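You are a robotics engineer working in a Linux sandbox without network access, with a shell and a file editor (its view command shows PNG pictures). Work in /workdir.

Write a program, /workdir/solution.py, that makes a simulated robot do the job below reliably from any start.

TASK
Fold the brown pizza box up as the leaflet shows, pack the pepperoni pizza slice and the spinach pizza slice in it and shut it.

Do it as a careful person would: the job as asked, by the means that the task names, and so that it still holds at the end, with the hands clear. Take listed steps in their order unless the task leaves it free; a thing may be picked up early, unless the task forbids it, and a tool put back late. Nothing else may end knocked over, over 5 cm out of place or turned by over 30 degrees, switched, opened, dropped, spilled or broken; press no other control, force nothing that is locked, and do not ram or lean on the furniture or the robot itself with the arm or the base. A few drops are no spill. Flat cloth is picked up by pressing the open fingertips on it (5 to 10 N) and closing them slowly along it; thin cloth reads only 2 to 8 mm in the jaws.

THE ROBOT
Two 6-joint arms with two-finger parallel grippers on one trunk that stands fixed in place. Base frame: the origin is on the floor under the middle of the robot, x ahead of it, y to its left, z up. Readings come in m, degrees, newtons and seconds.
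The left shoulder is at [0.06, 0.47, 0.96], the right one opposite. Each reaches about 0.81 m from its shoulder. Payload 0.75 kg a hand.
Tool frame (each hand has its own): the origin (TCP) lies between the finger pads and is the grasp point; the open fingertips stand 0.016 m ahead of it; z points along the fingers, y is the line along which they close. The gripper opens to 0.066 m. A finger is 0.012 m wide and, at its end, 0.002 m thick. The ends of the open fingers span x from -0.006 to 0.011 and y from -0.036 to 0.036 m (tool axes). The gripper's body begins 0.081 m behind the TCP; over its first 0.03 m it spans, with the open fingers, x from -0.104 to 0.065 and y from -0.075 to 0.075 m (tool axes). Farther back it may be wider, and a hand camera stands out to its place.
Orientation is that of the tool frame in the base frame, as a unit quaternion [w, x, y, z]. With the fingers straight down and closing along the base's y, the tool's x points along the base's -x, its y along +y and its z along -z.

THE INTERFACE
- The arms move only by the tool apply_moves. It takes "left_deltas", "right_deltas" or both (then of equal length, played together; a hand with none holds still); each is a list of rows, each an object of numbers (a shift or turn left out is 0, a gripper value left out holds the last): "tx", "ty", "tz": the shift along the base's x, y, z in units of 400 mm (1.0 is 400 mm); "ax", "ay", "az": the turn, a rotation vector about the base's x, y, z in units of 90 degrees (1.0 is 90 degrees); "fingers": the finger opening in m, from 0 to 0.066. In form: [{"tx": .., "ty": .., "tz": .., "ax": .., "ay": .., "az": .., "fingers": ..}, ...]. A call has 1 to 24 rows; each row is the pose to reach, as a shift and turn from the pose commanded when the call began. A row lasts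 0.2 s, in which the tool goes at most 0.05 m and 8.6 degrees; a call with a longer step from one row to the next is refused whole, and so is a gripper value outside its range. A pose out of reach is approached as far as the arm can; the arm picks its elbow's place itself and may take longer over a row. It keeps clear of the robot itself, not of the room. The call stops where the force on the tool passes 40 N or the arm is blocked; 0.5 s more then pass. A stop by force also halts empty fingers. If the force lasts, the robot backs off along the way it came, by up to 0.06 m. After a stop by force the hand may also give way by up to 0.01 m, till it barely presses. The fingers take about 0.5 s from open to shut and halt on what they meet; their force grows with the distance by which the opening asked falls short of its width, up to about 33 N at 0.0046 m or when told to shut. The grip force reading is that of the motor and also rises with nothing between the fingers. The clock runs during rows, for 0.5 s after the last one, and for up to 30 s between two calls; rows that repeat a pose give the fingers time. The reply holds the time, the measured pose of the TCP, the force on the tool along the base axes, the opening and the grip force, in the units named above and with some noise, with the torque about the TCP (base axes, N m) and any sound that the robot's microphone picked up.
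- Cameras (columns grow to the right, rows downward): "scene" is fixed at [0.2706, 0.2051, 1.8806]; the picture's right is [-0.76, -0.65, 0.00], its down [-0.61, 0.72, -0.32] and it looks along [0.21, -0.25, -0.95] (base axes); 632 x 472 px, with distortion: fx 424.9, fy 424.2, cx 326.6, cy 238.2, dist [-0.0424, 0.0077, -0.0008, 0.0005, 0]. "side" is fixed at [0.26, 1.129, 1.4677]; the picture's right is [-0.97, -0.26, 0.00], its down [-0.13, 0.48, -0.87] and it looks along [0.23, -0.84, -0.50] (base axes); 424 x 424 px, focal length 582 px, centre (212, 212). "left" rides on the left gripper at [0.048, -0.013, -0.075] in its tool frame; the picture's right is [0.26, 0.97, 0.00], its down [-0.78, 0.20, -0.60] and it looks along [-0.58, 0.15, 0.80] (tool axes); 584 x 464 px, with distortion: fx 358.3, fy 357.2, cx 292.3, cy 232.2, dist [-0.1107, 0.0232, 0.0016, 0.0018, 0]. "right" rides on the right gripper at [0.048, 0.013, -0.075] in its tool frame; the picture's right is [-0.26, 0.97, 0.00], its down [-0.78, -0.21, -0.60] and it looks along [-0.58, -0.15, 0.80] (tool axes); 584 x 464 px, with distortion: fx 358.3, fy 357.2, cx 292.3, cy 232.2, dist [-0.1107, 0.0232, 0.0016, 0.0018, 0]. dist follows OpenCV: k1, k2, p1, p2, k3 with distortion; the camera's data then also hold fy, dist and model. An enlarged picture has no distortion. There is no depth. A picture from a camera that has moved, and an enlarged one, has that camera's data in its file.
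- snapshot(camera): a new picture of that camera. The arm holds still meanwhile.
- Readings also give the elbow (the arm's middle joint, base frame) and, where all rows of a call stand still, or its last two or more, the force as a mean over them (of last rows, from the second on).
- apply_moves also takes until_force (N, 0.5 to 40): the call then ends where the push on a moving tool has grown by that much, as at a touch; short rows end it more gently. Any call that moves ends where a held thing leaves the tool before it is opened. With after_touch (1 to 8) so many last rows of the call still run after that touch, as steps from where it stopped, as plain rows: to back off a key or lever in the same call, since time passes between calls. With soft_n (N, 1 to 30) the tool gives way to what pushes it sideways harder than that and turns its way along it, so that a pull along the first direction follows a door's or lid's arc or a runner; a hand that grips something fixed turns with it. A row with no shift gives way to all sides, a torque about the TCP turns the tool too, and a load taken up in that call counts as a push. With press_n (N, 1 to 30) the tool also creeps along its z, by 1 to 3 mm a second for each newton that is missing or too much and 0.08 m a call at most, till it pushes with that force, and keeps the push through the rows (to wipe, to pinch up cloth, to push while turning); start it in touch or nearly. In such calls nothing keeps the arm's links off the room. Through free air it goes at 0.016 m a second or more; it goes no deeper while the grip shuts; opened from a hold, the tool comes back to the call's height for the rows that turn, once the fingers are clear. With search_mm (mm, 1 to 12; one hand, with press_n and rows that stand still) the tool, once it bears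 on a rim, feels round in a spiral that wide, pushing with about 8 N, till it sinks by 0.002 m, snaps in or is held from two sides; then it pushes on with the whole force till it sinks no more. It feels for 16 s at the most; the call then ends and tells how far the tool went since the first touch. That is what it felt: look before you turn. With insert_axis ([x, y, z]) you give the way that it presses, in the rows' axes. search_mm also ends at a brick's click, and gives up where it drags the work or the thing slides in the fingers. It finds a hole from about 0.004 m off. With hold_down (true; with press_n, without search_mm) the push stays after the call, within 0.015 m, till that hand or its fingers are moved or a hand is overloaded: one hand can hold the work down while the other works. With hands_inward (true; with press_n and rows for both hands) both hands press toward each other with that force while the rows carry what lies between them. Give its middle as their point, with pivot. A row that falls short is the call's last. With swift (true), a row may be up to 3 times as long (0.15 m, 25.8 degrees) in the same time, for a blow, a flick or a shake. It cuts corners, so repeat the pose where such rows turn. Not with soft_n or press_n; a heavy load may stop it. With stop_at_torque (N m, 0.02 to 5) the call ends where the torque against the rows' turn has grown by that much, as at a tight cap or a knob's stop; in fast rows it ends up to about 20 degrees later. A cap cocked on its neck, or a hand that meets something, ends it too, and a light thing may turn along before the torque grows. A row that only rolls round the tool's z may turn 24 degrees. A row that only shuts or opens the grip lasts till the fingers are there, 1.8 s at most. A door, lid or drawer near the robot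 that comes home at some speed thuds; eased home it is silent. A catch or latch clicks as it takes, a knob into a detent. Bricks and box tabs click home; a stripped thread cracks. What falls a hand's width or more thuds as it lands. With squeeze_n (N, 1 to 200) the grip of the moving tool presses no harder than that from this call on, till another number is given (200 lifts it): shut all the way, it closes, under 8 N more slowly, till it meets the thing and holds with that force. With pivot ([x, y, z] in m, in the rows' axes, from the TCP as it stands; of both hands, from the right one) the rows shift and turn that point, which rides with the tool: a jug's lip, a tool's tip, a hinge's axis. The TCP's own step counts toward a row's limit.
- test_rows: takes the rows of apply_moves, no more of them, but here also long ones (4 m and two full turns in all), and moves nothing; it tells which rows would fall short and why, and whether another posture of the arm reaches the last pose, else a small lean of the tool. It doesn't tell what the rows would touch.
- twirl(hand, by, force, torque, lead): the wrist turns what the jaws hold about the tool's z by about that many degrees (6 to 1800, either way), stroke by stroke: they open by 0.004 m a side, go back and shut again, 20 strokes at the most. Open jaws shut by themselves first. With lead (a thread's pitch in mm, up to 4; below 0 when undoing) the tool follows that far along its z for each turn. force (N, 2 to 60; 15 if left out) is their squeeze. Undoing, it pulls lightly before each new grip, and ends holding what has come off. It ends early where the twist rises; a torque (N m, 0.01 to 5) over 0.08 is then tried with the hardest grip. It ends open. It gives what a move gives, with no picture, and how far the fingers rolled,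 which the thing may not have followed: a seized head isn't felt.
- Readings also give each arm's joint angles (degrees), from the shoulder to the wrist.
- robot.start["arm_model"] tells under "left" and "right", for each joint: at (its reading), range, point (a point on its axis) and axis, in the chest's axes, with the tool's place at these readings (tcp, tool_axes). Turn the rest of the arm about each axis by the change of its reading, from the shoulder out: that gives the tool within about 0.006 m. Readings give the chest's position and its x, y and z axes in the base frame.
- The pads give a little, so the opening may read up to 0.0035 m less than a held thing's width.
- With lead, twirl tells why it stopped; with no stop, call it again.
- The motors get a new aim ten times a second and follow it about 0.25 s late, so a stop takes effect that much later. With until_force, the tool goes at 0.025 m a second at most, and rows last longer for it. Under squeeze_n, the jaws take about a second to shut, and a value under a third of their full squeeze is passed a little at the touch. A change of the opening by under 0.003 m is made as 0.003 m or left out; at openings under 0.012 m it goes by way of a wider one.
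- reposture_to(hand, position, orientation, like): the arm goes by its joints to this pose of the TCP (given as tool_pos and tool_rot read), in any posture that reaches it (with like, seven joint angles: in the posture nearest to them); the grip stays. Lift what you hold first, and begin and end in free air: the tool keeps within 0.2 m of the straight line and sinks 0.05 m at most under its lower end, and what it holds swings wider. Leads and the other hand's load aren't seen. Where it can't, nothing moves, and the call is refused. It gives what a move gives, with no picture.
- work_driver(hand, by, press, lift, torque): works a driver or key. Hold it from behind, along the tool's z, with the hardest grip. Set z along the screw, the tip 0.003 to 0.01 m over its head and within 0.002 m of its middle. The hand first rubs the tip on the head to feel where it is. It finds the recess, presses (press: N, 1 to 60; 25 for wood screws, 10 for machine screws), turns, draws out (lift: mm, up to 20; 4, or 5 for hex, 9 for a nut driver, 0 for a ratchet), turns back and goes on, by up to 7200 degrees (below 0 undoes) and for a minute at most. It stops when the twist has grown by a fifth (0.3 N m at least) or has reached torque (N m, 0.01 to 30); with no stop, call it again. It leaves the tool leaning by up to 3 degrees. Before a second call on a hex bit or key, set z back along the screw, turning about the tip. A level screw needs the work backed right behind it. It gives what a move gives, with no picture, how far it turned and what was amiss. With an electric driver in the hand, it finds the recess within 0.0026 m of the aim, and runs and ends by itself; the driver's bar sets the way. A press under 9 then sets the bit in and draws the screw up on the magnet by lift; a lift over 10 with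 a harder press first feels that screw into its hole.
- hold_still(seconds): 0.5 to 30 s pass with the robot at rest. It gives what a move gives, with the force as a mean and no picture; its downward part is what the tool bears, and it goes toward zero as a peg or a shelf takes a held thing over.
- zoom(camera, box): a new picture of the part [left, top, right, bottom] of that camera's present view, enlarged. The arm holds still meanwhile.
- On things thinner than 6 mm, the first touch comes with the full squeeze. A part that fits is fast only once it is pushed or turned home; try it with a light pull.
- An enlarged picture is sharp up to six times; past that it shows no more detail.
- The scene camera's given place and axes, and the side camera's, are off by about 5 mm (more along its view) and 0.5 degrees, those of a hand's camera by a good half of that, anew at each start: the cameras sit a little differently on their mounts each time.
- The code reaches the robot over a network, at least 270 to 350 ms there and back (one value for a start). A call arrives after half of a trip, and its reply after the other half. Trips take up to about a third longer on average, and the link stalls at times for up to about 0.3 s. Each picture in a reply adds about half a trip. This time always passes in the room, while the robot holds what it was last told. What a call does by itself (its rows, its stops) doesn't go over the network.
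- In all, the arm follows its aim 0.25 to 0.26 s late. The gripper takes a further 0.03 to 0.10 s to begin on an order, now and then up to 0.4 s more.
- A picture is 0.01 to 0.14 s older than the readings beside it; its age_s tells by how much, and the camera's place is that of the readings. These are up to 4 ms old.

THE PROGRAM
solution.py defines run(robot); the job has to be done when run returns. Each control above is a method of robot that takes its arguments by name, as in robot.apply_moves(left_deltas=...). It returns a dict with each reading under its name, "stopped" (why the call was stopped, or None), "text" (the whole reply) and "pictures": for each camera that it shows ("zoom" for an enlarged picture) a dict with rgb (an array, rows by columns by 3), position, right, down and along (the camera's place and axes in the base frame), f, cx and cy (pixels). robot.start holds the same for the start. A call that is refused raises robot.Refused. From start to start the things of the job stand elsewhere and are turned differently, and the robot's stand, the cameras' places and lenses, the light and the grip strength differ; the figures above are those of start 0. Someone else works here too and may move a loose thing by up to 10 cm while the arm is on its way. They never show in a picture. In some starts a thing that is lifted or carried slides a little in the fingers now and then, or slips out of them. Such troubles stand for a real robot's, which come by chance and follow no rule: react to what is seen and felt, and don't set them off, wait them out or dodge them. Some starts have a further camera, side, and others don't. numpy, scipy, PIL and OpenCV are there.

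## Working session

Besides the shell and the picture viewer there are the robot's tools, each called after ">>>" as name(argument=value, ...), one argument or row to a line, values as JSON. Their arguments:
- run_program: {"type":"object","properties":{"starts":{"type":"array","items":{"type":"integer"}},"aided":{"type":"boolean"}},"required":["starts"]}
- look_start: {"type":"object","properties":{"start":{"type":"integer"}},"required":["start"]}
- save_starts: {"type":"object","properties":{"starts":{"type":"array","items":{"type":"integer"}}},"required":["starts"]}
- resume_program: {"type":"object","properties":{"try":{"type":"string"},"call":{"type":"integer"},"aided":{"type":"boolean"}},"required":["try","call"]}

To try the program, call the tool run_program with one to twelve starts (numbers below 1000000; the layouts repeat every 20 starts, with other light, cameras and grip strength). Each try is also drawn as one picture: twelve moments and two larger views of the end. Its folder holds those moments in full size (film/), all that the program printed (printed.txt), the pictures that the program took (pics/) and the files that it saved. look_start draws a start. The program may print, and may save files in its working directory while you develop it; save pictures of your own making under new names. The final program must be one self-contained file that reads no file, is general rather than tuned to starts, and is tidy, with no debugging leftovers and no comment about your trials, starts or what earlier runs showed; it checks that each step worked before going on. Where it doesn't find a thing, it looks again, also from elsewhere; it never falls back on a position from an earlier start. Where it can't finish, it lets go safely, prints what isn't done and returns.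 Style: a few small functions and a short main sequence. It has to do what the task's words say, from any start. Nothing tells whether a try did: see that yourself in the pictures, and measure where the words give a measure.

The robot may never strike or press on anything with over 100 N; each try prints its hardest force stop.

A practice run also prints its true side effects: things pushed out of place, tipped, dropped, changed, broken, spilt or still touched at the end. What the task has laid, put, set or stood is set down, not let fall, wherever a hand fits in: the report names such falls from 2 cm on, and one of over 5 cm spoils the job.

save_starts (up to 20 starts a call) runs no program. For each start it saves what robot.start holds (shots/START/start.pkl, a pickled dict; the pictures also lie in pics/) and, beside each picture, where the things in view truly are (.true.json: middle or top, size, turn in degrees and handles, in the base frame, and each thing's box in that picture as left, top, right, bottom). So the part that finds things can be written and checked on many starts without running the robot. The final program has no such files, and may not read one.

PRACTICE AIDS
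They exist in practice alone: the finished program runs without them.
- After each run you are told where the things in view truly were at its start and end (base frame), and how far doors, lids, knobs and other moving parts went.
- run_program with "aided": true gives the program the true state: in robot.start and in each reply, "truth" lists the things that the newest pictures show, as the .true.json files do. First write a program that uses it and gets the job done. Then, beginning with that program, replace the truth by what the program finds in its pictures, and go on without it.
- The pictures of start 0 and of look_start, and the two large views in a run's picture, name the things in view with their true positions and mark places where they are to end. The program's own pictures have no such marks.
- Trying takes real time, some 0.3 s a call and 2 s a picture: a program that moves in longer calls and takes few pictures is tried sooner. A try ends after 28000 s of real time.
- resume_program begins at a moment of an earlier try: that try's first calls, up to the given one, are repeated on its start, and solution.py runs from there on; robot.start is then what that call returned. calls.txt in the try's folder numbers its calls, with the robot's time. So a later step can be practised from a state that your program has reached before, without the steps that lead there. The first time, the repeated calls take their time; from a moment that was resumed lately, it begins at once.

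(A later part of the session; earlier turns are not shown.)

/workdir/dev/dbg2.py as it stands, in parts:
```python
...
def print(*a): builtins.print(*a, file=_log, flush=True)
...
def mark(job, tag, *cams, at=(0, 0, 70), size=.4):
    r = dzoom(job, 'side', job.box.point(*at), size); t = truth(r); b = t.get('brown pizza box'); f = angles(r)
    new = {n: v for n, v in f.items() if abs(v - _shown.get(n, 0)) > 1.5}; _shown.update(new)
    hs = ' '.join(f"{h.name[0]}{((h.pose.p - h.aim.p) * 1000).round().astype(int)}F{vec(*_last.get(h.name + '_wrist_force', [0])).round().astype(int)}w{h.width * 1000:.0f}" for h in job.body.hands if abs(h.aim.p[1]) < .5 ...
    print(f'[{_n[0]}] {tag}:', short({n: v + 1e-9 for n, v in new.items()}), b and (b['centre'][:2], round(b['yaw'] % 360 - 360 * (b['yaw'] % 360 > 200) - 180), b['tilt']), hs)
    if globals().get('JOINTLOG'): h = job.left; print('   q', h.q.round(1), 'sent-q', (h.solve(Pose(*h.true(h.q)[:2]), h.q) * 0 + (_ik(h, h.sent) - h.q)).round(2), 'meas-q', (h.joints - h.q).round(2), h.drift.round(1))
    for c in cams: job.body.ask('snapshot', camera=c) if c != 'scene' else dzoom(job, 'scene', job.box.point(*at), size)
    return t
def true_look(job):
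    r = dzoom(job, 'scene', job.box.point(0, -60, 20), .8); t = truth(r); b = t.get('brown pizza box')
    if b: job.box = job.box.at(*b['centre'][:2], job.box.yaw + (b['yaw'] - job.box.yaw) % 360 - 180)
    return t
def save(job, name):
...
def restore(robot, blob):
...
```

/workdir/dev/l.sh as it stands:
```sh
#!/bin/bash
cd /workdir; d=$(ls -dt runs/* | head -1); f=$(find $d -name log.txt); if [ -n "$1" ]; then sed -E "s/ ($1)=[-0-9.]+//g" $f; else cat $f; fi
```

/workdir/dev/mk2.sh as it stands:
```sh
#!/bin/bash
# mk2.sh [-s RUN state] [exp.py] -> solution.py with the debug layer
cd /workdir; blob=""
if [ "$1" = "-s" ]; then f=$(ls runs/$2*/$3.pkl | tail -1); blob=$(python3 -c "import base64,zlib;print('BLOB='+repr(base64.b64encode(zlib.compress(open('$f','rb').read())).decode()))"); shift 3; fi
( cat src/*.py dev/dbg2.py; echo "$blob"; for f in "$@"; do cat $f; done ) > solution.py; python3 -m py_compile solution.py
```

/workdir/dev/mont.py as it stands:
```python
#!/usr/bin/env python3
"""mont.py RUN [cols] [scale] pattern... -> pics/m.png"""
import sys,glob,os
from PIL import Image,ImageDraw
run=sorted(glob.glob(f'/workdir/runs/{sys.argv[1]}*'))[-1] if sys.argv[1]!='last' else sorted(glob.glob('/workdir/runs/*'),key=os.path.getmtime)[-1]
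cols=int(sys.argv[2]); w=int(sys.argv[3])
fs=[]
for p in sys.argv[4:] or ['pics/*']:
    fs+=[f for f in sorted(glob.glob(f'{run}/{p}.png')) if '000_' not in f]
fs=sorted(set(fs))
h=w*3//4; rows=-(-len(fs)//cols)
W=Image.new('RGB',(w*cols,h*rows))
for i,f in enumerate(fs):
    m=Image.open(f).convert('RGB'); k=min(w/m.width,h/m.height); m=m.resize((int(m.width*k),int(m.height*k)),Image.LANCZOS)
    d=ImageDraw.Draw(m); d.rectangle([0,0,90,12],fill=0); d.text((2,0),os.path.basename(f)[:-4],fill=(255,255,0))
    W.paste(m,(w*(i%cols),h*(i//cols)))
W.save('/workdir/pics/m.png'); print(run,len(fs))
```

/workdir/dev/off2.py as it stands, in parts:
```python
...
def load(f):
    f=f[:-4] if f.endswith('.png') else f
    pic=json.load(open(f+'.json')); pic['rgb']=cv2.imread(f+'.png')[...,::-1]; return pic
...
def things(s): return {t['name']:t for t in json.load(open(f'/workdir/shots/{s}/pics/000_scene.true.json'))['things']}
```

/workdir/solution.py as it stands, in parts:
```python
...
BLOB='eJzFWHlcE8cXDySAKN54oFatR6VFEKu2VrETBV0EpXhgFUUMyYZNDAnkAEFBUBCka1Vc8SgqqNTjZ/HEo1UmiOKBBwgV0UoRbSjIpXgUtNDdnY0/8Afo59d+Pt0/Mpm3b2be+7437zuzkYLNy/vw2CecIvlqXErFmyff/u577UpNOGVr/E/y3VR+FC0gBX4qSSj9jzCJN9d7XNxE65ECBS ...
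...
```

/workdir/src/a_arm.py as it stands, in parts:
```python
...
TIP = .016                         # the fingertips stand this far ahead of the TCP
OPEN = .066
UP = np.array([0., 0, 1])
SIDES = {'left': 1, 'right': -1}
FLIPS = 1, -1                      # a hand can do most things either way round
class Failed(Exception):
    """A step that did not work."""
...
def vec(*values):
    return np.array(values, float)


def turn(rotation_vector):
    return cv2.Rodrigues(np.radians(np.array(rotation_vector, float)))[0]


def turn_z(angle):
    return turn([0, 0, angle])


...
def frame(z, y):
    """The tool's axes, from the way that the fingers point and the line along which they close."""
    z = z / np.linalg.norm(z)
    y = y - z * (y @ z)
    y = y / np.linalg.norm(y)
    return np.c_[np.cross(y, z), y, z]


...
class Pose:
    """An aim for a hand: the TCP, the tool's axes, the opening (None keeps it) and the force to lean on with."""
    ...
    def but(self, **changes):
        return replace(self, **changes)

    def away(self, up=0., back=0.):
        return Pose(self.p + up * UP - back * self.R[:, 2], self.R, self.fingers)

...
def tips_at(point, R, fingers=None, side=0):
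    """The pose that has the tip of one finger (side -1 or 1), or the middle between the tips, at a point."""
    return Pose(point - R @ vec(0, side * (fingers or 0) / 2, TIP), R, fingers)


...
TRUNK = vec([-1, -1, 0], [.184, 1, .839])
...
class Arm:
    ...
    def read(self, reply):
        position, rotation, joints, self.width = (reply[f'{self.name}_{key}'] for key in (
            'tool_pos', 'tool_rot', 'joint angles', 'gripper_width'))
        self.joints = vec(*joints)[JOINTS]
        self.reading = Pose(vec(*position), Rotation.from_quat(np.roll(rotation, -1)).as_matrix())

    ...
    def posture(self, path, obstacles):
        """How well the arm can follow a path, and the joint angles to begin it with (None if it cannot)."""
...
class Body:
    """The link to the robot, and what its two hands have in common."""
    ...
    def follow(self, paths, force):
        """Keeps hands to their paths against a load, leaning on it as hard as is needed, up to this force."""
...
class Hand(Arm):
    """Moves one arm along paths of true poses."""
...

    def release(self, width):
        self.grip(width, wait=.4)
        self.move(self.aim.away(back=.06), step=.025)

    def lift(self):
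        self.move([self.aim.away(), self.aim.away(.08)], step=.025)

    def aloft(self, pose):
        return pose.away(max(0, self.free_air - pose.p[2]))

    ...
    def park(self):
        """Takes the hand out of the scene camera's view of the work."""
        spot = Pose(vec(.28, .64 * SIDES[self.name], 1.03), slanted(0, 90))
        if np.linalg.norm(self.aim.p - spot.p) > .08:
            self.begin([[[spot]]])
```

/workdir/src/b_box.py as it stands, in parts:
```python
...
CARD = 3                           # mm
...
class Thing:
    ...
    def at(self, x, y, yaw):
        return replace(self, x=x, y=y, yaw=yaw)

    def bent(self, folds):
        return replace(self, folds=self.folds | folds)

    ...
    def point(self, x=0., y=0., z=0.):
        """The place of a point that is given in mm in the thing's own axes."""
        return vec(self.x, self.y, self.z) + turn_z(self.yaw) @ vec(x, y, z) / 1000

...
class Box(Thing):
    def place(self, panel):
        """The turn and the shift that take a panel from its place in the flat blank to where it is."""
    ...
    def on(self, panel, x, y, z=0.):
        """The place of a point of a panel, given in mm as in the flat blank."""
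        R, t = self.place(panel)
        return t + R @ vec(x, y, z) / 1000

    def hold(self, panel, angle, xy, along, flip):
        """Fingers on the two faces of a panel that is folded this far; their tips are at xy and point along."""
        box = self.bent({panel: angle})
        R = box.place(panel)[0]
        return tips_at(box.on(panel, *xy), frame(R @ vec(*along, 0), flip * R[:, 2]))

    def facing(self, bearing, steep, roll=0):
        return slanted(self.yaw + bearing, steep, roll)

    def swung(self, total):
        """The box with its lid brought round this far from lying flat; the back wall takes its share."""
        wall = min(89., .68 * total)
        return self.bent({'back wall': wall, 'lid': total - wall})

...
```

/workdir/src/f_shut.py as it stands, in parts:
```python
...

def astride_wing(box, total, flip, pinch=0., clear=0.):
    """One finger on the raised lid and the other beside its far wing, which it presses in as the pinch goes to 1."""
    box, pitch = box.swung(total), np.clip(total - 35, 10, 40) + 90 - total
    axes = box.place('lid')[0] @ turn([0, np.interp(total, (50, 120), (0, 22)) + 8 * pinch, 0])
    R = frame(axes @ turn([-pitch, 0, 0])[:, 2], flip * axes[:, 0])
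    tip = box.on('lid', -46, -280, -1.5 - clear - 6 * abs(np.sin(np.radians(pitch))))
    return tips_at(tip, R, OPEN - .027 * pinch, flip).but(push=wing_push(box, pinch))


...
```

```bash
cd /workdir && cat > src/e_fold.py <<'E'


# ---------------------------------------------------------------- holding and moving the card

def press(job, hand, point, bearing, steep, rolls, opening, force):
    """Holds the card down with the fingertips."""
    downs = [tips_at(job.box.point(*point), job.box.facing(bearing, steep, roll), opening) for roll in rolls]
    above, [down] = hand.begin([[[down.away(.07), down.away(.015)], [down]] for down in downs])
    hand.move(above)
    hand.move([down, down.but(push=-force * UP)], step=.008)


def hold_ridge(job):
    press(job, job.right, (-15, 93, 51), -90, 60, [180], .06, 12)


def take(hand, ways, squeeze, aside=0):
    """Takes card between the fingers at the start of one of the ways, and gives that way."""
    def reach(grip):
        down = Pose(grip.p + aside, grip.R, .056)
        return [down.away(back=.06), down, grip]

    (near, *down), *way = hand.begin([[reach(way[0][0]), *way] for way in ways])
    hand.move(near)
    hand.move(down, step=.02)
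    hand.pinch(squeeze)
    return way


def drag(job, to):
    """Slides the flat blank with the fingertips."""
    box, hand, push = job.box, job.left, -7 * UP

    def way(steep, roll):
        down, *on = [tips_at(place.point(0, 0, CARD), place.facing(-60, steep, roll), .06) for place in (box, box.at(box.x, to.y, box.yaw), to)]
        return [down.away(.07), down.away(.015)], [down, down.but(push=push)], [pose.but(push=push) for pose in on]

    above, down, along = hand.begin([way(steep, roll) for steep in (90, 80) for roll in (0, 180)])
    hand.move(above)
    hand.move(down, step=.008)
    hand.move(along, step=.012, degrees=3, wait=.4)
    hand.lift()
    job.box = to


def slide(job, side, Y, places):
    """Slides the blank through some places by a side that stands up."""
    box, k = job.box, SIDES[side]
    stops = [(82, box)] + [(96, place) for place in places]
    [path] = take(job.left, [[[place.hold(f'{side} side', angle, (k * 108, Y), (-k, 0), flip) for angle, place in stops]]
                             for flip in FLIPS], 24)
    job.left.move(path, step=.02, degrees=5, wait=.2)
    job.left.release(.05)
    job.box = places[-1]


def turning(job, to):
    """The blank's places on its way round; its middle keeps near the table's edge, and so off the other things."""
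    start, end = job.box.point(0, -85), to.point(0, -85)
    for share in np.linspace(0, 1, 15):
        yaw, middle = job.box.yaw + share * (to.yaw - job.box.yaw), start + share * (end - start)
        middle[0] += (job.edge + .03 - middle[0]) * min(1, 4 * share, 4 - 4 * share)
        yield job.box.at(*(middle + turn_z(yaw) @ vec(0, .085, 0))[:2], yaw)


# ---------------------------------------------------------------- folding

SCOOP = [(0, 75, -70, 9, 66), (0, 75, -20, 9, 66), (0, 72, 4, 9, 66), (0, 65, 15, 9, 66), (0, 57, 24, 9, 66)]


def scoop(box, panel, edge, along, flip, stages):
    """The lower finger past a panel's edge; a stage is the fold, the fingers' slant, and their depth, gap and opening in mm."""
    return [tips_at(box.bent({panel: angle}).on(panel, *edge) + R @ vec(0, -flip * gap, depth) / 1000, R, opening / 1000, -flip)
            for angle, steep, depth, gap, opening in stages for R in [box.hold(panel, steep, edge, along, flip).R]]


def fold_side(job, side, Y):
    """Scoops up a side that overhangs the table, then takes it higher up and bends it well over, so that it stays up."""
    box, hand, k, panel = job.box, job.left, SIDES[side], f'{side} side'

    def way(flip, slant):
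        under = scoop(box, panel, (k * 139.6, Y), (-k, 0), flip, SCOOP + [(0, 45, 42, 8, 66)] + [
            (angle, 45, 42, 2, opening) for angle, opening in ((0, 46), (8, 36), (16, 26), (26, 15))])
        deep = [box.hold(panel, angle, (k * 97.5, Y), (-k, 0), flip).but(fingers=0) for angle in (*range(45, 116, 10), 90, 65)]
        high = [box.hold(panel, angle, (k * 116, Y), (-k, k * slant), flip) for angle in (65, 80, 95, 115, 135, 148)]
        return under[:2], under[2:6], under[6:] + deep[:1], deep, high, high[:0:-1]

    above, under, closing, deep, over, back = hand.begin([way(flip, slant) for flip in FLIPS for slant in (0, .3)])
    hand.move(above)
    hand.move(under, step=.012)
    hand.move(closing, step=.004, squeeze=24)
    hand.pinch(24); mark(job, 'scooped')
    hand.move(deep, degrees=5)
    hand.grip(.016, wait=.4)
    hand.move(over[0], step=.01, wait=.2)
    hand.pinch(200)
    hand.move(over, degrees=5, wait=SET); mark(job, 'bent')
    hand.move(back, degrees=5)
    hand.release(.04)
    job.box = box.bent({panel: 82})


def fold_ear(job, side, end):
    """Twists an ear well in, so that it springs back to square."""
    k, j, panel = SIDES[side], 1 if end == 'front' else -1, f'{side} {end} ear'
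    box = job.box.bent({f'{side} side': 88})

    def way(flip):
        over = [box.hold(panel, angle, (k * 118, j * 130), (-k, 0), flip) for angle in np.linspace(box.angle(panel), 168, 16)]
        return over, over[:7:-1]

    over, back = take(job.left, [way(flip) for flip in FLIPS], 24, aside=turn_z(box.yaw) @ vec(k * .011, 0, 0))
    job.left.move(over, degrees=7.5, wait=SET); mark(job, 'bent')
    job.left.move(back)
    job.left.release(.02)
    job.box = job.box.bent({panel: 92})


def crease_front(job):
    """Scoops up the front wall by the overhanging corner, and creases the wall top over its edge."""
    box, hand = job.box, job.right

    def way(flip):
        def under(X, *stages):
            return scoop(box, 'front wall', (X, 197), (0, -1), flip, stages)

        def corner(wall, top, opening=.013):
            R = box.hold('front wall', wall + 10 + .95 * top, (0, 0), (0, -1), flip).R
            return tips_at(box.bent({'front wall': wall}).on('front wall', 10, 139, CARD / 2), R, opening, flip)

        rising = under(55, *[(angle, 55, depth, 2, 66) for angle, depth in ((0, 30), (10, 34), (20, 40), (32, 44))]) + \
            under(30, (45, 60, 46, 2, 66)) + under(10, (60, 72, 50, 2, 66)) + [corner(78, 0, .02), corner(89, 0)]
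        return (under(55, *SCOOP[:2]), under(55, *SCOOP[2:], (0, 55, 30, 8, 66)), rising, [corner(55, 0), corner(28, 10)],
                [corner(*stage) for stage in ((22, 30), (20, 50), (18, 72), (16, 92))], [corner(30, 70), corner(46, 48)])

    above, under, rising, lowering, creasing, back = hand.begin([way(flip) for flip in FLIPS])
    hand.move(above)
    hand.move(under, step=.012)
    hand.move(rising, step=.008, degrees=5, wait=SET); mark(job, 'risen')
    hand.move(lowering, step=.01, degrees=5)
    job.body.follow({hand: creasing}, 10)
    hand.move(hand.aim, wait=SET); mark(job, 'creased')
    hand.move(back, degrees=5)
    hand.release(.02)
    job.box = box.bent({'front wall': 44, 'wall top': 40})


def roll_front(job):
    """Rolls the inner wall over the ears and down into the box with one finger, while the other backs the front wall."""
    box, hand = job.box, job.right

    def way(flip):
        def on_inner(wall, top, inner, steep, clear, off=CARD / 2):
            now, R = box.bent({'front wall': wall, 'wall top': top, 'inner wall': inner}), box.facing(-90, steep, -90 * flip)
            tip = now.on('inner wall', -5, 186, -off)
            opening = (now.on('wall top', -5, 144.6) - tip) @ R[:, 1] * flip + (CARD / 2 + clear) / 1000
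            return tips_at(tip - UP * np.interp(inner, (40, 80), (0, .005)), R, np.clip(opening, 0, OPEN), -flip)

        first = on_inner(42, 42, 2, 65, 70, 15)
        return [first.away(.07), first], [on_inner(54, 48, 4, 65, 70), on_inner(70, 54, 6, 65, 70)], [on_inner(*stage) for stage in (
            (82, 58, 9, 66, 60), (89, 60, 12, 68, 40), (89, 70, 14, 70, 30), (89, 80, 15, 72, 25), (89, 85, 20, 75, 20),
            (89, 85, 30, 78, 15), (89, 87, 38, 80, 10), (89, 88, 48, 82, 6), (89, 89, 58, 85, 3), (89, 90, 68, 88, 1),
            (89, 90, 78, 90, 0), (90, 90, 88, 90, 0))]

    behind, rising, rolling = hand.begin([way(flip) for flip in FLIPS])
    hand.move(behind)
    hand.move(rising, step=.005)
    job.body.follow({hand: rolling}, 14); mark(job, 'rolled')
    hand.grip(0, squeeze=30); mark(job, 'pinched')
    for force in (17, 24):
        hand.move(hand.aim.but(push=-force * UP), wait=.8); mark(job, force)
    hand.move(hand.aim.away().but(fingers=.03), wait=.6)
    hand.release(.05)
    job.box = box.bent({'front wall': 90, 'wall top': 87, 'inner wall': 93, 'left side': 89, 'right side': 89})


def lock_front(job):
    """Presses the ridge of the front wall down, so that the tabs click into their slots."""
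    press(job, job.right, (-10, 93, 53), -90, 90, (0, 180), .05, 8)
    job.right.move(job.right.aim.but(push=-24 * UP), wait=1.2); mark(job, 'pressed')
    job.right.lift()


def raise_back(job):
    """Swings the back wall up, and the lid a little over, with a finger under the wing that overhangs the table."""
    box, hand = job.box, job.left

    def way(flip):
        def under(total):
            steep = np.clip(total + 8, 55, 78)
            R, depth = box.facing(90, steep, -90 * flip), .03 * (total < steep)
            now = box.bent({'back wall': min(total, 89), 'lid': max(total - 89, 0)})
            return tips_at(now.on('lid', 109, -312 if depth else -283, -CARD / 2) + depth * R[:, 2], R, OPEN, flip)

        beside = under(0).but(p=under(0).p + turn_z(box.yaw) @ vec(0, -.015, -.003))
        return ([beside.away(back=.09), beside], [under(total) for total in range(0, 136, 15)],
                [under(total) for total in (115, 95, 75, 60)] + [under(60).away(back=.09)])

    beside, rising, back = hand.begin([way(flip) for flip in FLIPS])
    hand.move(beside, step=.02)
    hand.move(rising, step=.018, wait=SET); mark(job, 'up')
    hand.move(back, step=.025)
    job.box = box.bent({'back wall': 41, 'lid': 19})


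def crease(job, panel, xy, directions, over, lift=0):
    """Takes a wing or the flap of the raised lid by its faces and bends it in; the lid may be lifted meanwhile."""
    box = job.box

    def way(along, flip):
        def grip(angle, share):
            now = box.bent({'back wall': box.angle('back wall') + lift * share, 'lid': box.angle('lid') + lift * share / 3})
            return now.hold(panel, angle, xy, along, flip)

        return ([grip(box.angle(panel), 0)] + [grip(share * over, min(1, 2 * share)) for share in np.linspace(.1, 1, 10)],
                [grip(over * (1 - .4 * share), 1 - share) for share in (.33, .67, 1)])

    bending, back = take(job.left, [way(along, flip) for along in directions for flip in FLIPS], 200)
    job.left.move(bending, step=.02, wait=SET); mark(job, 'bent')
    job.left.move(back, step=.02)
    job.left.release(.02)
    job.box = box.bent({panel: .56 * over})
E
python3 - <<'E'
import re
s=open('/workdir/src/a_arm.py').read()
s=s.replace("OPEN = .066\n","OPEN = .066\nSET = 4                            # seconds that a crease needs to set\n")
s=s.replace('''    def release(self, width):''','''    def pinch(self, squeeze):
        if not .001 < self.grip(0, squeeze, wait=1.2) < .012:
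            raise Failed(f'the {self.name} hand missed the card')

    def release(self, width):''')
open('/workdir/src/a_arm.py','w').write(s)
s=open('/workdir/src/f_shut.py').read()
i=s.index('def astride_wing')
s=s[:i]+'''def across_wing(box, total, k, pitch, lean, roll):
    """Axes for fingers that cross the free edge of a wing (k: which one); they lean toward it and are rolled along it."""
    return box.swung(total).place('lid')[0] @ turn([-pitch, 0, 0]) @ turn([0, -k * lean, 0]) @ turn_z(-k * roll - 90)


def wing_push(box, k, pinch):
    return turn_z(box.yaw) @ vec(-k * WING_FORCE * np.clip(pinch, 0, 1), 0, 0)


def at_far_wing(box, total, flip, X, depth, pinch=0.):
    """Shut fingers whose tips are on the lid or, deeper, beside the free edge of its far wing."""
    R = across_wing(box, total, -1, np.clip(total - 40, 15, STEEP) + 90 - total, np.interp(total, (60, 120), (0, LEAN)), 90) @ turn_z(90 - 90 * flip)
    return tips_at(box.swung(total).on('lid', X, -280, depth), R, 0.).but(push=wing_push(box, -1, pinch))


def at_near_wing(box, total, flip, pinch, clear=0):
    """One finger on the lid, and the other across the free edge of its near wing, which it presses in as the pinch goes to 1."""
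    R = across_wing(box, total, 1, 50, 15, 58) @ turn_z(90 - 90 * flip)
    tip = box.swung(total).on('lid', 78 - 29 * pinch, -250, -4 - clear)
    return tips_at(tip, R, OPEN, -flip).but(push=wing_push(box, 1, pinch))


WING_FORCE = 4
STEEP = 30
LEAN = 19


def tuck_wings(job):
    """Swings the lid over, and lowers it with both wings pressed in, so that they go inside the side walls."""
    box, left, right = job.box, job.left, job.right
    rest = box.angle('back wall') + box.angle('lid')
    stages = [(120, 0), (120, .5), (120, 1)] + [(total, 1) for total in (127, 134, 140, 146)] + [(146, 0)]

    def far(flip):
        under = at_far_wing(box, rest, flip, -60, -25)
        return ([under.away(back=.06), under] + [at_far_wing(box, total, flip, -60, -4) for total in np.linspace(rest, 120, 7)],
                [at_far_wing(box, 120, flip, X, depth) for X, depth in ((-60, -15), (-118, -5), (-116, 25))],
                [at_far_wing(box, total, flip, -112 + 28 * pinch, 52, pinch) for total, pinch in stages])

    def near(flip):
        return ([at_near_wing(box, 120, flip, -.3, 60), at_near_wing(box, 120, flip, 0)],
                [at_near_wing(box, total, flip, pinch) for total, pinch in stages], [at_near_wing(box, total, flip, 0) for total in (151, 156)])

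    hold_ridge(job)
    swing, round_edge, far_tuck = left.begin([far(flip) for flip in FLIPS])
    left.move(swing, step=.02, wait=.4); mark(job, 'swung')
    right.move([right.aim.away(), right.aim.away(.02, .06).but(fingers=0), right.aim.away(.02, .12).but(fingers=0)]); mark(job, 'free')
    astride, near_tuck, lower = right.begin([near(flip) for flip in FLIPS])
    right.move(astride, step=.015); mark(job, 'astride', 'right')
    left.move(round_edge + far_tuck[:1], step=.015); mark(job, 'beside', 'left')
    for a, b in ((0, 2), (2, 3), (3, 5), (5, 7), (7, 8)):
        job.body.move({left: far_tuck[a:b], right: near_tuck[a:b]}, step=.005); mark(job, f'{stages[b - 1]}')
    left.release(0)
    right.move(lower, step=.005); mark(job, 'lowered')
    right.move(right.aim.away(.06)); mark(job, 'off')
    job.box = box.swung(156)


def tuck_flap(job):
    """Presses the flap in and lowers the lid, while the other hand braces the back wall."""
    box, left, right = job.box, job.left, job.right
    rest = box.angle('back wall') + box.angle('lid')

    def brace(roll):
        return [[tips_at(box.point(0, Y, z), box.facing(90, 50, roll), .06) for Y, z in ((-125, 90), (-115, 43), (-99, 43))]]

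    def way(flip):
        def astride(total, Y, depth=19.5, pitch=37, opening=.04):
            axes = box.swung(total).place('lid')[0] @ turn([-pitch, 0, 0])
            return tips_at(box.swung(total).on('lid', 0, Y, depth), frame(axes[:, 2], -flip * axes[:, 1]), opening, flip)

        return [astride(rest, -370, -15), astride(rest, -363)], [astride(rest, Y) for Y in (-345, -333, -320)] + [
            astride(total, -320) for total in np.linspace(rest, 173, 4)[1:]] + [
            astride(174, -330, 12, 20, .045), astride(177, -350, 3, 5, .055), astride(180, -350, 0, 0, .055)]

    [back] = left.begin([brace(roll) for roll in (0, 180)])
    left.move(back, step=.015); mark(job, 'braced')
    near, shutting = right.begin([way(flip) for flip in FLIPS])
    right.move(near, step=.02); mark(job, 'near')
    for pose in shutting:
        job.body.follow({left: back[-1:], right: [pose]}, 10); mark(job, f'{left.aim.push.round(1)} {right.aim.push.round(1)}')
    right.lift()
    left.release(.06)
    job.box = box.swung(179)
'''
open('/workdir/src/f_shut.py','w').write(s)
E
cat > dev/an19.py <<'E'
# posture scores of the closing steps over the box's place
import sys,types,pickle,builtins,numpy as np,os
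os.chdir('/tmp'); M=types.ModuleType('sol'); sys.modules['sol']=M; G=M.__dict__
for f in sorted(os.listdir('/workdir/src')):
    if f.endswith('.py'): exec(compile(open('/workdir/src/'+f).read(),f,'exec'),G)
globals().update({k:v for k,v in G.items() if not k.startswith('__')})
G['mark']=lambda *a,**k: None
class R: Refused=KeyError; start=pickle.load(open('/workdir/shots/12/start.pkl','rb'))
S=[]
def begin(s,ways):
    ps=[s.posture(sum(way,[s.aloft(way[0][0])]),s.body.obstacles) for way in ways]
    (sc,q),way=max(zip(ps,ways),key=lambda o:o[0][0]); S.append(f'{s.name[0]}{sc:.1f}')
    if q is not None: s.q=q
    return way
def move(s,paths,**k):
    for h,p in paths.items(): h.aim=p[-1]
Hand.begin=begin; Body.move=move; Body.follow=lambda s,p,f: move(s,p); Hand.pinch=lambda s,q: 0
def scores(f,box,**air):
    job=types.SimpleNamespace(body=Body(R),box=box,edge=.35); job.left,job.right=job.body.hands; S.clear()
    for n,v in air.items(): getattr(job,n).free_air=v
    f(job); return ' '.join(S)
E
cat > /tmp/t.py <<'E'
exec(open('/workdir/dev/an19.py').read())
F={'back wall':28,'lid':18}
b=Box(.4,.05,-180).bent(F); j=b.swung(120); Rl,t=j.place('lid')
for p in (at_near_wing(b,120,1,0),at_near_wing(b,120,-1,1),at_far_wing(b,120,1,-112,52)):
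    print([((p.p+p.R@vec(0,s*p.fingers/2,TIP)-t)@Rl*1000).round() for s in (1,-1)],(Rl.T@p.R).T.round(2).tolist())
for yaw in (-188,-180,-170,-160):
  for x,y in ((.40,.05),(.40,.08),(.42,.08),(.40,.11)):
    print(yaw,x,y,scores(lambda j:(tuck_wings(j),tuck_flap(j)),Box(x,y,yaw).bent(F),left=1.0,right=.95))
E
python3 /tmp/t.py
```

```text
[array([ 112., -279.,   45.]), array([  78., -250.,   -4.])] [[-0.82, -0.51, 0.26], [0.51, -0.44, 0.74], [-0.26, 0.74, 0.62]]
[array([  49., -250.,   -4.]), array([  83., -279.,   45.])] [[0.82, 0.51, -0.26], [-0.51, 0.44, -0.74], [-0.26, 0.74, 0.62]]
[array([-112., -280.,   52.]), array([-112., -280.,   52.])] [[0.95, 0.0, -0.33], [-0.0, 1.0, -0.0], [0.33, -0.0, 0.95]]
-188 0.4 0.05 r1.8 l-inf r-inf l1.9 r1.6
-188 0.4 0.08 r1.8 l-inf r-inf l1.9 r1.8
-188 0.42 0.08 r1.8 l-inf r-inf l1.9 r1.7
-188 0.4 0.11 r1.8 l-inf r-inf l1.9 r0.9
-180 0.4 0.05 r1.8 l-inf r-inf l1.9 r1.7
-180 0.4 0.08 r1.8 l1.0 r-inf l1.9 r1.9
-180 0.42 0.08 r1.8 l-inf r-inf l1.9 r1.6
-180 0.4 0.11 r1.8 l1.8 r-inf l1.9 r-inf
-170 0.4 0.05 r1.8 l1.9 r-inf l1.8 r1.9
-170 0.4 0.08 r1.8 l1.9 r-inf l1.9 r1.9
-170 0.42 0.08 r1.8 l1.9 r-inf l1.9 r0.2
-170 0.4 0.11 r1.8 l1.9 r-inf l1.9 r-inf
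-160 0.4 0.05 r1.8 l1.6 r-inf l1.1 r1.9
-160 0.4 0.08 r1.8 l1.7 r-inf l1.2 r0.6
-160 0.42 0.08 r1.8 l1.7 r-inf l1.3 r-inf
-160 0.4 0.11 r1.8 l1.8 r-inf l1.2 r-inf
```

```bash
cd /workdir && cat > /tmp/t.py <<'E'
exec(open('/workdir/dev/an19.py').read())
F={'back wall':28,'lid':18}
job=Body(R); L,Rr=job.hands
def near(box,total,flip,pinch,clear,pitch,lean,roll):
    R = across_wing(box, total, 1, pitch, lean, roll) @ turn_z(90 - 90 * flip)
    return tips_at(box.swung(total).on('lid', 78 - 29 * pinch, -250, -4 - clear), R, OPEN, -flip)
for yaw,x,y in ((-180,.4,.05),(-180,.4,.08),(-170,.4,.05),(-170,.4,.08)):
  b=Box(x,y,yaw).bent(F)
  for pitch in (50,58,65):
    out=[]
    for flip in FLIPS:
        P=[near(b,t,flip,p,c,pitch,15,58) for t,p,c in ((120,-.3,25),(120,0,0),(120,1,0),(146,1,0),(156,0,0))]
        out.append([round(float(Rr.posture(P[i:],[TRUNK])[0]),1) for i in (0,1,3)])
    w=P[1].p-.2*P[1].R[:,2]
    print(yaw,x,y,pitch,out,w.round(2),np.linalg.norm(w-[.06,-.47,.96]).round(3))
E
python3 /tmp/t.py
```

```text
-180 0.4 0.05 50 [[-inf, -inf, 1.9], [-inf, -inf, 1.8]] [0.25 0.11 1.09] 0.626
-180 0.4 0.05 58 [[-inf, -inf, 1.9], [-inf, -inf, 1.8]] [0.25 0.08 1.09] 0.599
-180 0.4 0.05 65 [[0.3, 0.3, 0.3], [0.2, 0.2, 0.2]] [0.25 0.06 1.08] 0.575
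-180 0.4 0.08 50 [[-inf, -inf, 1.9], [-inf, -inf, 1.8]] [0.25 0.14 1.09] 0.654
-180 0.4 0.08 58 [[-inf, -inf, 1.9], [-inf, -inf, 1.8]] [0.25 0.11 1.09] 0.627
-180 0.4 0.08 65 [[-inf, -inf, 1.0], [-inf, -inf, 0.9]] [0.25 0.09 1.08] 0.603
-170 0.4 0.05 50 [[-inf, -inf, 1.9], [-inf, -inf, 1.8]] [0.24 0.09 1.09] 0.598
-170 0.4 0.05 58 [[1.0, 1.0, 1.0], [0.9, 0.9, 1.0]] [0.25 0.06 1.09] 0.573
-170 0.4 0.05 65 [[0.2, 0.2, 0.4], [0.4, 0.4, 0.5]] [0.25 0.03 1.08] 0.551
-170 0.4 0.08 50 [[-inf, -inf, 1.9], [-inf, -inf, 1.8]] [0.24 0.12 1.09] 0.626
-170 0.4 0.08 58 [[-inf, -inf, 1.3], [-inf, -inf, 1.3]] [0.25 0.09 1.09] 0.601
-170 0.4 0.08 65 [[0.5, 0.6, 0.6], [0.5, 0.5, 0.5]] [0.25 0.06 1.08] 0.579
```

```bash
cd /workdir && python3 - <<'E'
s=open('/workdir/src/f_shut.py').read()
s=s.replace("across_wing(box, total, 1, 50, 15, 58)","across_wing(box, total, 1, PITCH, 15, 58)").replace("WING_FORCE = 4\n","WING_FORCE = 4\nPITCH = 52\n").replace("-.3, 60)","-.3, 35)")
open('/workdir/src/f_shut.py','w').write(s)
E
cat > /tmp/t.py <<'E'
exec(open('/workdir/dev/an19.py').read())
F={'back wall':28,'lid':18}
for yaw in (-180,-170,-160,-150):
  print(yaw,' | '.join(f'{y}: '+scores(lambda j:(tuck_wings(j),tuck_flap(j)),Box(.40,y,yaw).bent(F),left=1.0,right=.93) for y in (-.01,.015,.04,.065)))
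E
python3 /tmp/t.py
```

```text
-180 -0.01: r1.8 l-inf r1.1 l1.9 r1.4 | 0.015: r1.8 l-inf r-inf l1.9 r1.6 | 0.04: r1.8 l-inf r-inf l1.9 r1.7 | 0.065: r1.8 l0.1 r-inf l1.9 r1.8
-170 -0.01: r1.8 l0.1 r1.2 l1.8 r1.7 | 0.015: r1.8 l1.6 r1.3 l1.8 r1.8 | 0.04: r1.8 l1.9 r-inf l1.8 r1.9 | 0.065: r1.8 l1.9 r-inf l1.8 r1.9
-160 -0.01: r1.8 l1.4 r1.2 l1.0 r1.9 | 0.015: r1.8 l1.5 r1.3 l1.0 r1.9 | 0.04: r1.8 l1.6 r1.5 l1.1 r1.9 | 0.065: r1.8 l1.6 r1.0 l1.1 r1.9
-150 -0.01: r1.8 l1.3 r1.6 l0.3 r1.9 | 0.015: r1.8 l1.3 r1.6 l0.3 r1.9 | 0.04: r1.8 l1.3 r1.7 l0.4 r1.9 | 0.065: r1.8 l1.4 r1.7 l0.5 r-inf
```

```bash
cd /workdir && python3 - <<'E'
s=open('/workdir/src/e_fold.py').read()
i=s.index('def slide'); j=s.index('def turning')
s=s[:i]+'''def slide(job, hand, wall, xy, along, places):
    """Slides the box through some places by a wall that stands up."""
    stops = [(job.box, job.box.angle(wall))] + [(place, 92) for place in places]
    [path] = take(hand, [[[place.hold(wall, angle, xy, along, flip) for place, angle in stops]] for flip in FLIPS], 24)
    hand.move(path, step=.02, degrees=5, wait=.2)
    hand.release(.04)
    job.box = places[-1]


'''+s[j:]
open('/workdir/src/e_fold.py','w').write(s)
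s=open('/workdir/src/a_arm.py').read()
s=s.replace("wait=1.2) < .012","wait=1.2) < .015")
open('/workdir/src/a_arm.py','w').write(s)
E
cat > /tmp/t.py <<'E'
exec(open('/workdir/dev/an19.py').read())
F={'back wall':28,'lid':18}
for yaw in (-170,-163,-156):
  print(yaw,' | '.join(f'{y}: '+scores(lambda j:(tuck_wings(j),tuck_flap(j)),Box(.425,y,yaw).bent(F),left=1.0,right=.93) for y in (0,.02,.04,.06)))
E
python3 /tmp/t.py
cat > dev/e33.py <<'E'
def run(robot):
    job=restore(robot,BLOB); job.right.free_air=.93
    slide(job,job.right,'front wall',(0,126),(0,-1),[job.box.at(.415,.025,-162)]); job.right.park(); true_look(job); mark(job,'slid'); save(job,'s14')
    tuck_wings(job); job.left.park(); job.right.park(); true_look(job); mark(job,'wings','scene'); save(job,'s15')
    tuck_flap(job); job.left.park(); job.right.park(); true_look(job); mark(job,'end','scene')
E
dev/mk2.sh -s 051 s13 dev/e33.py && python3 dev/mock2.py v
```

```text
-170 0: r1.8 l-inf r1.4 l1.9 r1.9 | 0.02: r1.8 l-inf r1.1 l1.9 r1.9 | 0.04: r1.8 l0.5 r-inf l1.9 r1.9 | 0.06: r1.8 l1.5 r-inf l1.9 r1.9
-163 0: r1.8 l1.4 r1.3 l1.5 r1.9 | 0.02: r1.8 l1.6 r1.4 l1.5 r1.9 | 0.04: r1.8 l1.7 r1.2 l1.5 r1.9 | 0.06: r1.8 l1.8 r-inf l1.5 r1.3
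-156 0: r1.8 l1.4 r1.5 l0.9 r1.9 | 0.02: r1.8 l1.4 r1.6 l1.0 r1.9 | 0.04: r1.8 l1.5 r1.6 l1.0 r1.9 | 0.06: r1.8 l1.5 r1.2 l1.0 r-inf
posture take slide right [1.8, 1.8] [50. 42. 50.  3. 87. 52.]
posture park run right [1.9] [-39. -16. 112.   2.  82. -39.]
posture press hold_ridge right [1.8] [35. 38. 63. 33. 71. 99.]
posture tuck_wings run left [1.7, 1.6] [-14.  -3. 137.  82.  77. -43.]
posture tuck_wings run right [1.3, 1.4] [ 71.  44.  48. -14.  85.  85.]
posture park run left [1.9] [-38. -16. 112.   1.  84. -36.]
posture park run right [1.8] [-39. -16. 112.   2.  82. -39.]
posture tuck_flap run left [1.3, 1.2] [ 35.  -1. 112.  36.  41. -57.]
posture tuck_flap run right [-inf, 1.9] [42. 40. 55. 15. 79. 22.]
posture park run left [1.8] [-38. -16. 112.   1.  84. -36.]
posture park run right [1.9] [-39. -16. 112.   2.  82. -39.]
mock ok [53, 272] 2 s
```

```bash
cd /workdir && python3 - <<'E'
s=open('/workdir/src/f_shut.py').read()
s=s.replace("""        return ([at_near_wing(box, 120, flip, -.3, 35), at_near_wing(box, 120, flip, 0)],
""","""        beside = at_near_wing(box, 120, flip, -1.5, 12)
        return ([beside.but(p=beside.p + turn_z(box.yaw) @ vec(0, .08, 0)), beside] + [at_near_wing(box, 120, flip, 0, clear) for clear in (12, 0)],
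""")
open('/workdir/src/f_shut.py','w').write(s)
E
dev/mk2.sh -s 051 s13 dev/e33.py && python3 dev/mock2.py
```

```text
mock ok [53, 279] 2 s
```

>>> resume_program(
  try="051_start12",
  call=357,
  aided=true,
)

```text
start 12: the program ran to its end; ended at 769 s after 86 calls; force stops 0; side effects: none; picture: runs/059_start12/film.png
truly, at the start (base frame, m): brown pizza box middle [0.466, 0.235, 0.741], turned -179.0 degrees; pepperoni pizza slice middle [0.537, -0.281, 0.763], turned -80.0 degrees; brown pizza box inside top [0.466, 0.233, 0.743], turned -179.0 degrees; spinach pizza slice middle [0.672, -0.264, 0.763], turned -87.0 degrees; brown pizza box right back ear middle [0.354, 0.111, 0.741], turned to 0.0 degrees (shut 90.0, open 0.0); brown pizza box right side middle [0.35, 0.232, 0.741], turned to 0.0 degrees (shut 90.0, open 0.0); brown pizza box back wall middle [0.469, 0.114, 0.741], turned to -0.0 degrees (shut 90.0, open 0.0); brown pizza box right lid wing middle [0.366, -0.008, 0.741], turned to 0.0 degrees (shut 90.0, open 0.0); brown pizza box lid middle [0.472, -0.002, 0.741], turned to 0.0 degrees (shut 90.0, open 0.0); brown pizza box right front ear middle [0.347, 0.354, 0.741], turned to -0.0 degrees (shut 90.0, open 0.0); brown pizza box left back ear middle [0.584, 0.117, 0.741], turned to 0.0 degrees (shut 90.0, open 0.0); brown pizza box front wall middle [0.463, 0.355, 0.741], turned to -0.0 degrees (shut 90.0, open 0.0); brown pizza box left side middle [0.582, 0.237, 0.741], turned to 0.0 degrees (shut 90.0, open 0.0); brown pizza box wall top middle [0.462, 0.383, 0.741], turned to -0.0 degrees (shut 90.0, open 0.0); brown pizza box left lid wing middle [0.578, -0.002, 0.741], turned to 0.0 degrees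 (shut 90.0, open 0.0); brown pizza box lid flap middle [0.475, -0.113, 0.741], turned to 0.0 degrees (shut 90.0, open 0.0)
truly, at the end (base frame, m): brown pizza box middle [0.434, -0.126, 0.741], turned 14.0 degrees; pepperoni pizza slice middle [0.389, -0.129, 0.754], turned 14.0 degrees; brown pizza box inside top [0.433, -0.124, 0.743], turned 14.0 degrees; spinach pizza slice middle [0.467, -0.106, 0.754], turned 14.0 degrees
truly, parts that move: brown pizza box right back ear turns from 90 (shut) to 0 (open) degrees: 0 at the start, 0 to 92.6 on the way, 92.4 at the end; brown pizza box right side turns from 90 (shut) to 0 (open) degrees: 0 at the start, 0 to 89 on the way, 89 at the end; brown pizza box back wall turns from 90 (shut) to 0 (open) degrees: -0 at the start, -0 to 89.1 on the way, 0 at the end; brown pizza box right lid wing turns from 90 (shut) to 0 (open) degrees: 0 at the start, 0 to 90.7 on the way, 64.2 at the end; brown pizza box lid turns from 90 (shut) to 0 (open) degrees: 0 at the start, 0 to 57.7 on the way, 20.8 at the end; brown pizza box right front ear turns from 90 (shut) to 0 (open) degrees: -0 at the start, -0 to 89.6 on the way, 89.6 at the end; brown pizza box left back ear turns from 90 (shut) to 0 (open) degrees: 0 at the start, 0 to 89.5 on the way, 87.4 at the end; brown pizza box front wall turns from 90 (shut) to 0 (open) degrees: -0 at the start, -0 to 89.9 on the way, 89.4 at the end
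```

```bash
cd /workdir && dev/l.sh && python3 dev/mont.py last 6 280 'pics/*zoom'
```

```text
[11] slid: f=67 lw=64 l=17 rw=64 ([0.418, 0.025], -163, 0) 
SAVED s14 at call 11
[19] swung: bw=84 fw=89 iw=93 lbe=89 ls=89 l=34 rbe=93 rs=89 wt=86 ([0.418, 0.025], -163, 0) l[1 1 0]F[-11   6   2]w0 r[ 0 -1  0]F[-3 -3 21]w60
[21] free:  ([0.419, 0.025], -163, 0) l[1 1 0]F[-9  5  1]w0 r[ 1 -1  2]F[ 1  1 -5]w10
[24] astride:  ([0.419, 0.025], -163, 0) l[1 1 1]F[-7  4  2]w0 r[-1  1 -1]F[ 7 18 -1]w66
[27] beside:  ([0.419, 0.025], -163, 0) l[0 0 0]F[-12   6   3]w0 r[-1  1  0]F[ 6 15 -1]w66
[30] (120, 0.5): bw=81 rw=80 ([0.417, 0.02], -161, 0) l[0 0 2]F[18 -7 -5]w0 r[-4  3  2]F[ -9 -14   0]w66
[32] (120, 1): bw=78 lw=80 rw=90 ([0.417, 0.019], -163, 1) l[5 4 4]F[19 -5 -4]w0 r[-10   8   3]F[-11 -14   0]w66
[34] (134, 1): bw=84 lw=84 l=42 ([0.414, 0.016], -162, 0) l[2 1 5]F[-7  8  7]w0 r[-5  7  5]F[ 1 12 -1]w66
[36] (146, 1): bw=81 l=57 ([0.414, 0.016], -162, 0) l[2 1 5]F[-6  8  8]w0 r[-4  8  7]F[ 2 10 -2]w66
[38] (146, 0): bw=87 l=52 rw=86 ([0.402, 0.002], -166, 2) l[-1  0  1]F[-14   7   4]w0 r[3 2 6]F[ 6 11 -3]w66
[42] lowered: bw=89 lw=87 l=58 ([0.401, 0.001], -167, 0) l[1 1 1]F[14 -7 -6]w0 r[2 4 6]F[0 0 9]w66
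[44] off: bw=83 lw=65 l=44 rw=64 ([0.4, -0.005], -167, 0) l[1 1 1]F[12 -6 -5]w0 r[0 2 4]F[ 0  1 -7]w66
[50] wings:  ([0.4, -0.006], -166, 0) 
SAVED s15 at call 51
[54] braced: f=87 lbe=87 l=22 ([0.433, -0.125], -166, 0) l[2 1 0]F[-6  7  4]w60
[57] near:  ([0.433, -0.125], -166, 0) l[2 0 0]F[-4  5  3]w60 r[0 0 0]F[0 1 2]w40
[59] [0. 0. 0.] [0. 0. 0.]:  ([0.433, -0.126], -166, 0) l[2 0 1]F[-4  4  3]w60 r[2 1 1]F[-6 -5  1]w40
[61] [0. 0. 0.] [0. 0. 0.]:  ([0.433, -0.126], -166, 0) l[3 0 1]F[-4  4  3]w60 r[1 0 1]F[-8 -8  2]w40
[64] [-2.3  2.4  1.9] [-0.5 -0.5  0.1]:  ([0.433, -0.126], -166, 0) l[ 3 -1  0]F[-3  2  2]w60 r[2 1 1]F[0 0 2]w40
[66] [-2.3  2.4  1.9] [-0.5 -0.5  0.1]:  ([0.433, -0.126], -166, 0) l[ 2 -1  0]F[-1  1  2]w60 r[-1  0  0]F[12 11 -4]w40
[68] [-2.3  2.4  1.9] [-0.5 -0.5  0.1]:  ([0.434, -0.126], -166, 0) l[ 2 -1  0]F[-1  1  2]w60 r[0 0 2]F[1 2 3]w40
[70] [-2.3  2.4  1.9] [-0.5 -0.5  0.1]:  ([0.434, -0.126], -166, 0) l[ 2 -1  0]F[-2  1  2]w60 r[-1  0 -1]F[0 0 4]w40
[72] [-2.3  2.4  1.9] [-0.5 -0.5  0.1]:  ([0.434, -0.126], -166, 0) l[ 2 -1  0]F[-1  0  2]w60 r[-1  0  0]F[-8 -7  2]w45
[74] [-2.3  2.4  1.9] [-0.5 -0.5  0.1]:  ([0.434, -0.126], -166, 0) l[ 2 -1  0]F[0 2 3]w60 r[ 0 -1  0]F[-8 -9  1]w55
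[76] [-2.3  2.4  1.9] [-0.5 -0.5  0.1]:  ([0.434, -0.126], -166, 0) l[ 2 -1  0]F[-1  1  2]w60 r[0 0 0]F[-9 -9  1]w55
[85] end:  ([0.434, -0.126], -166, 0) 
/workdir/runs/059_start12 31
```

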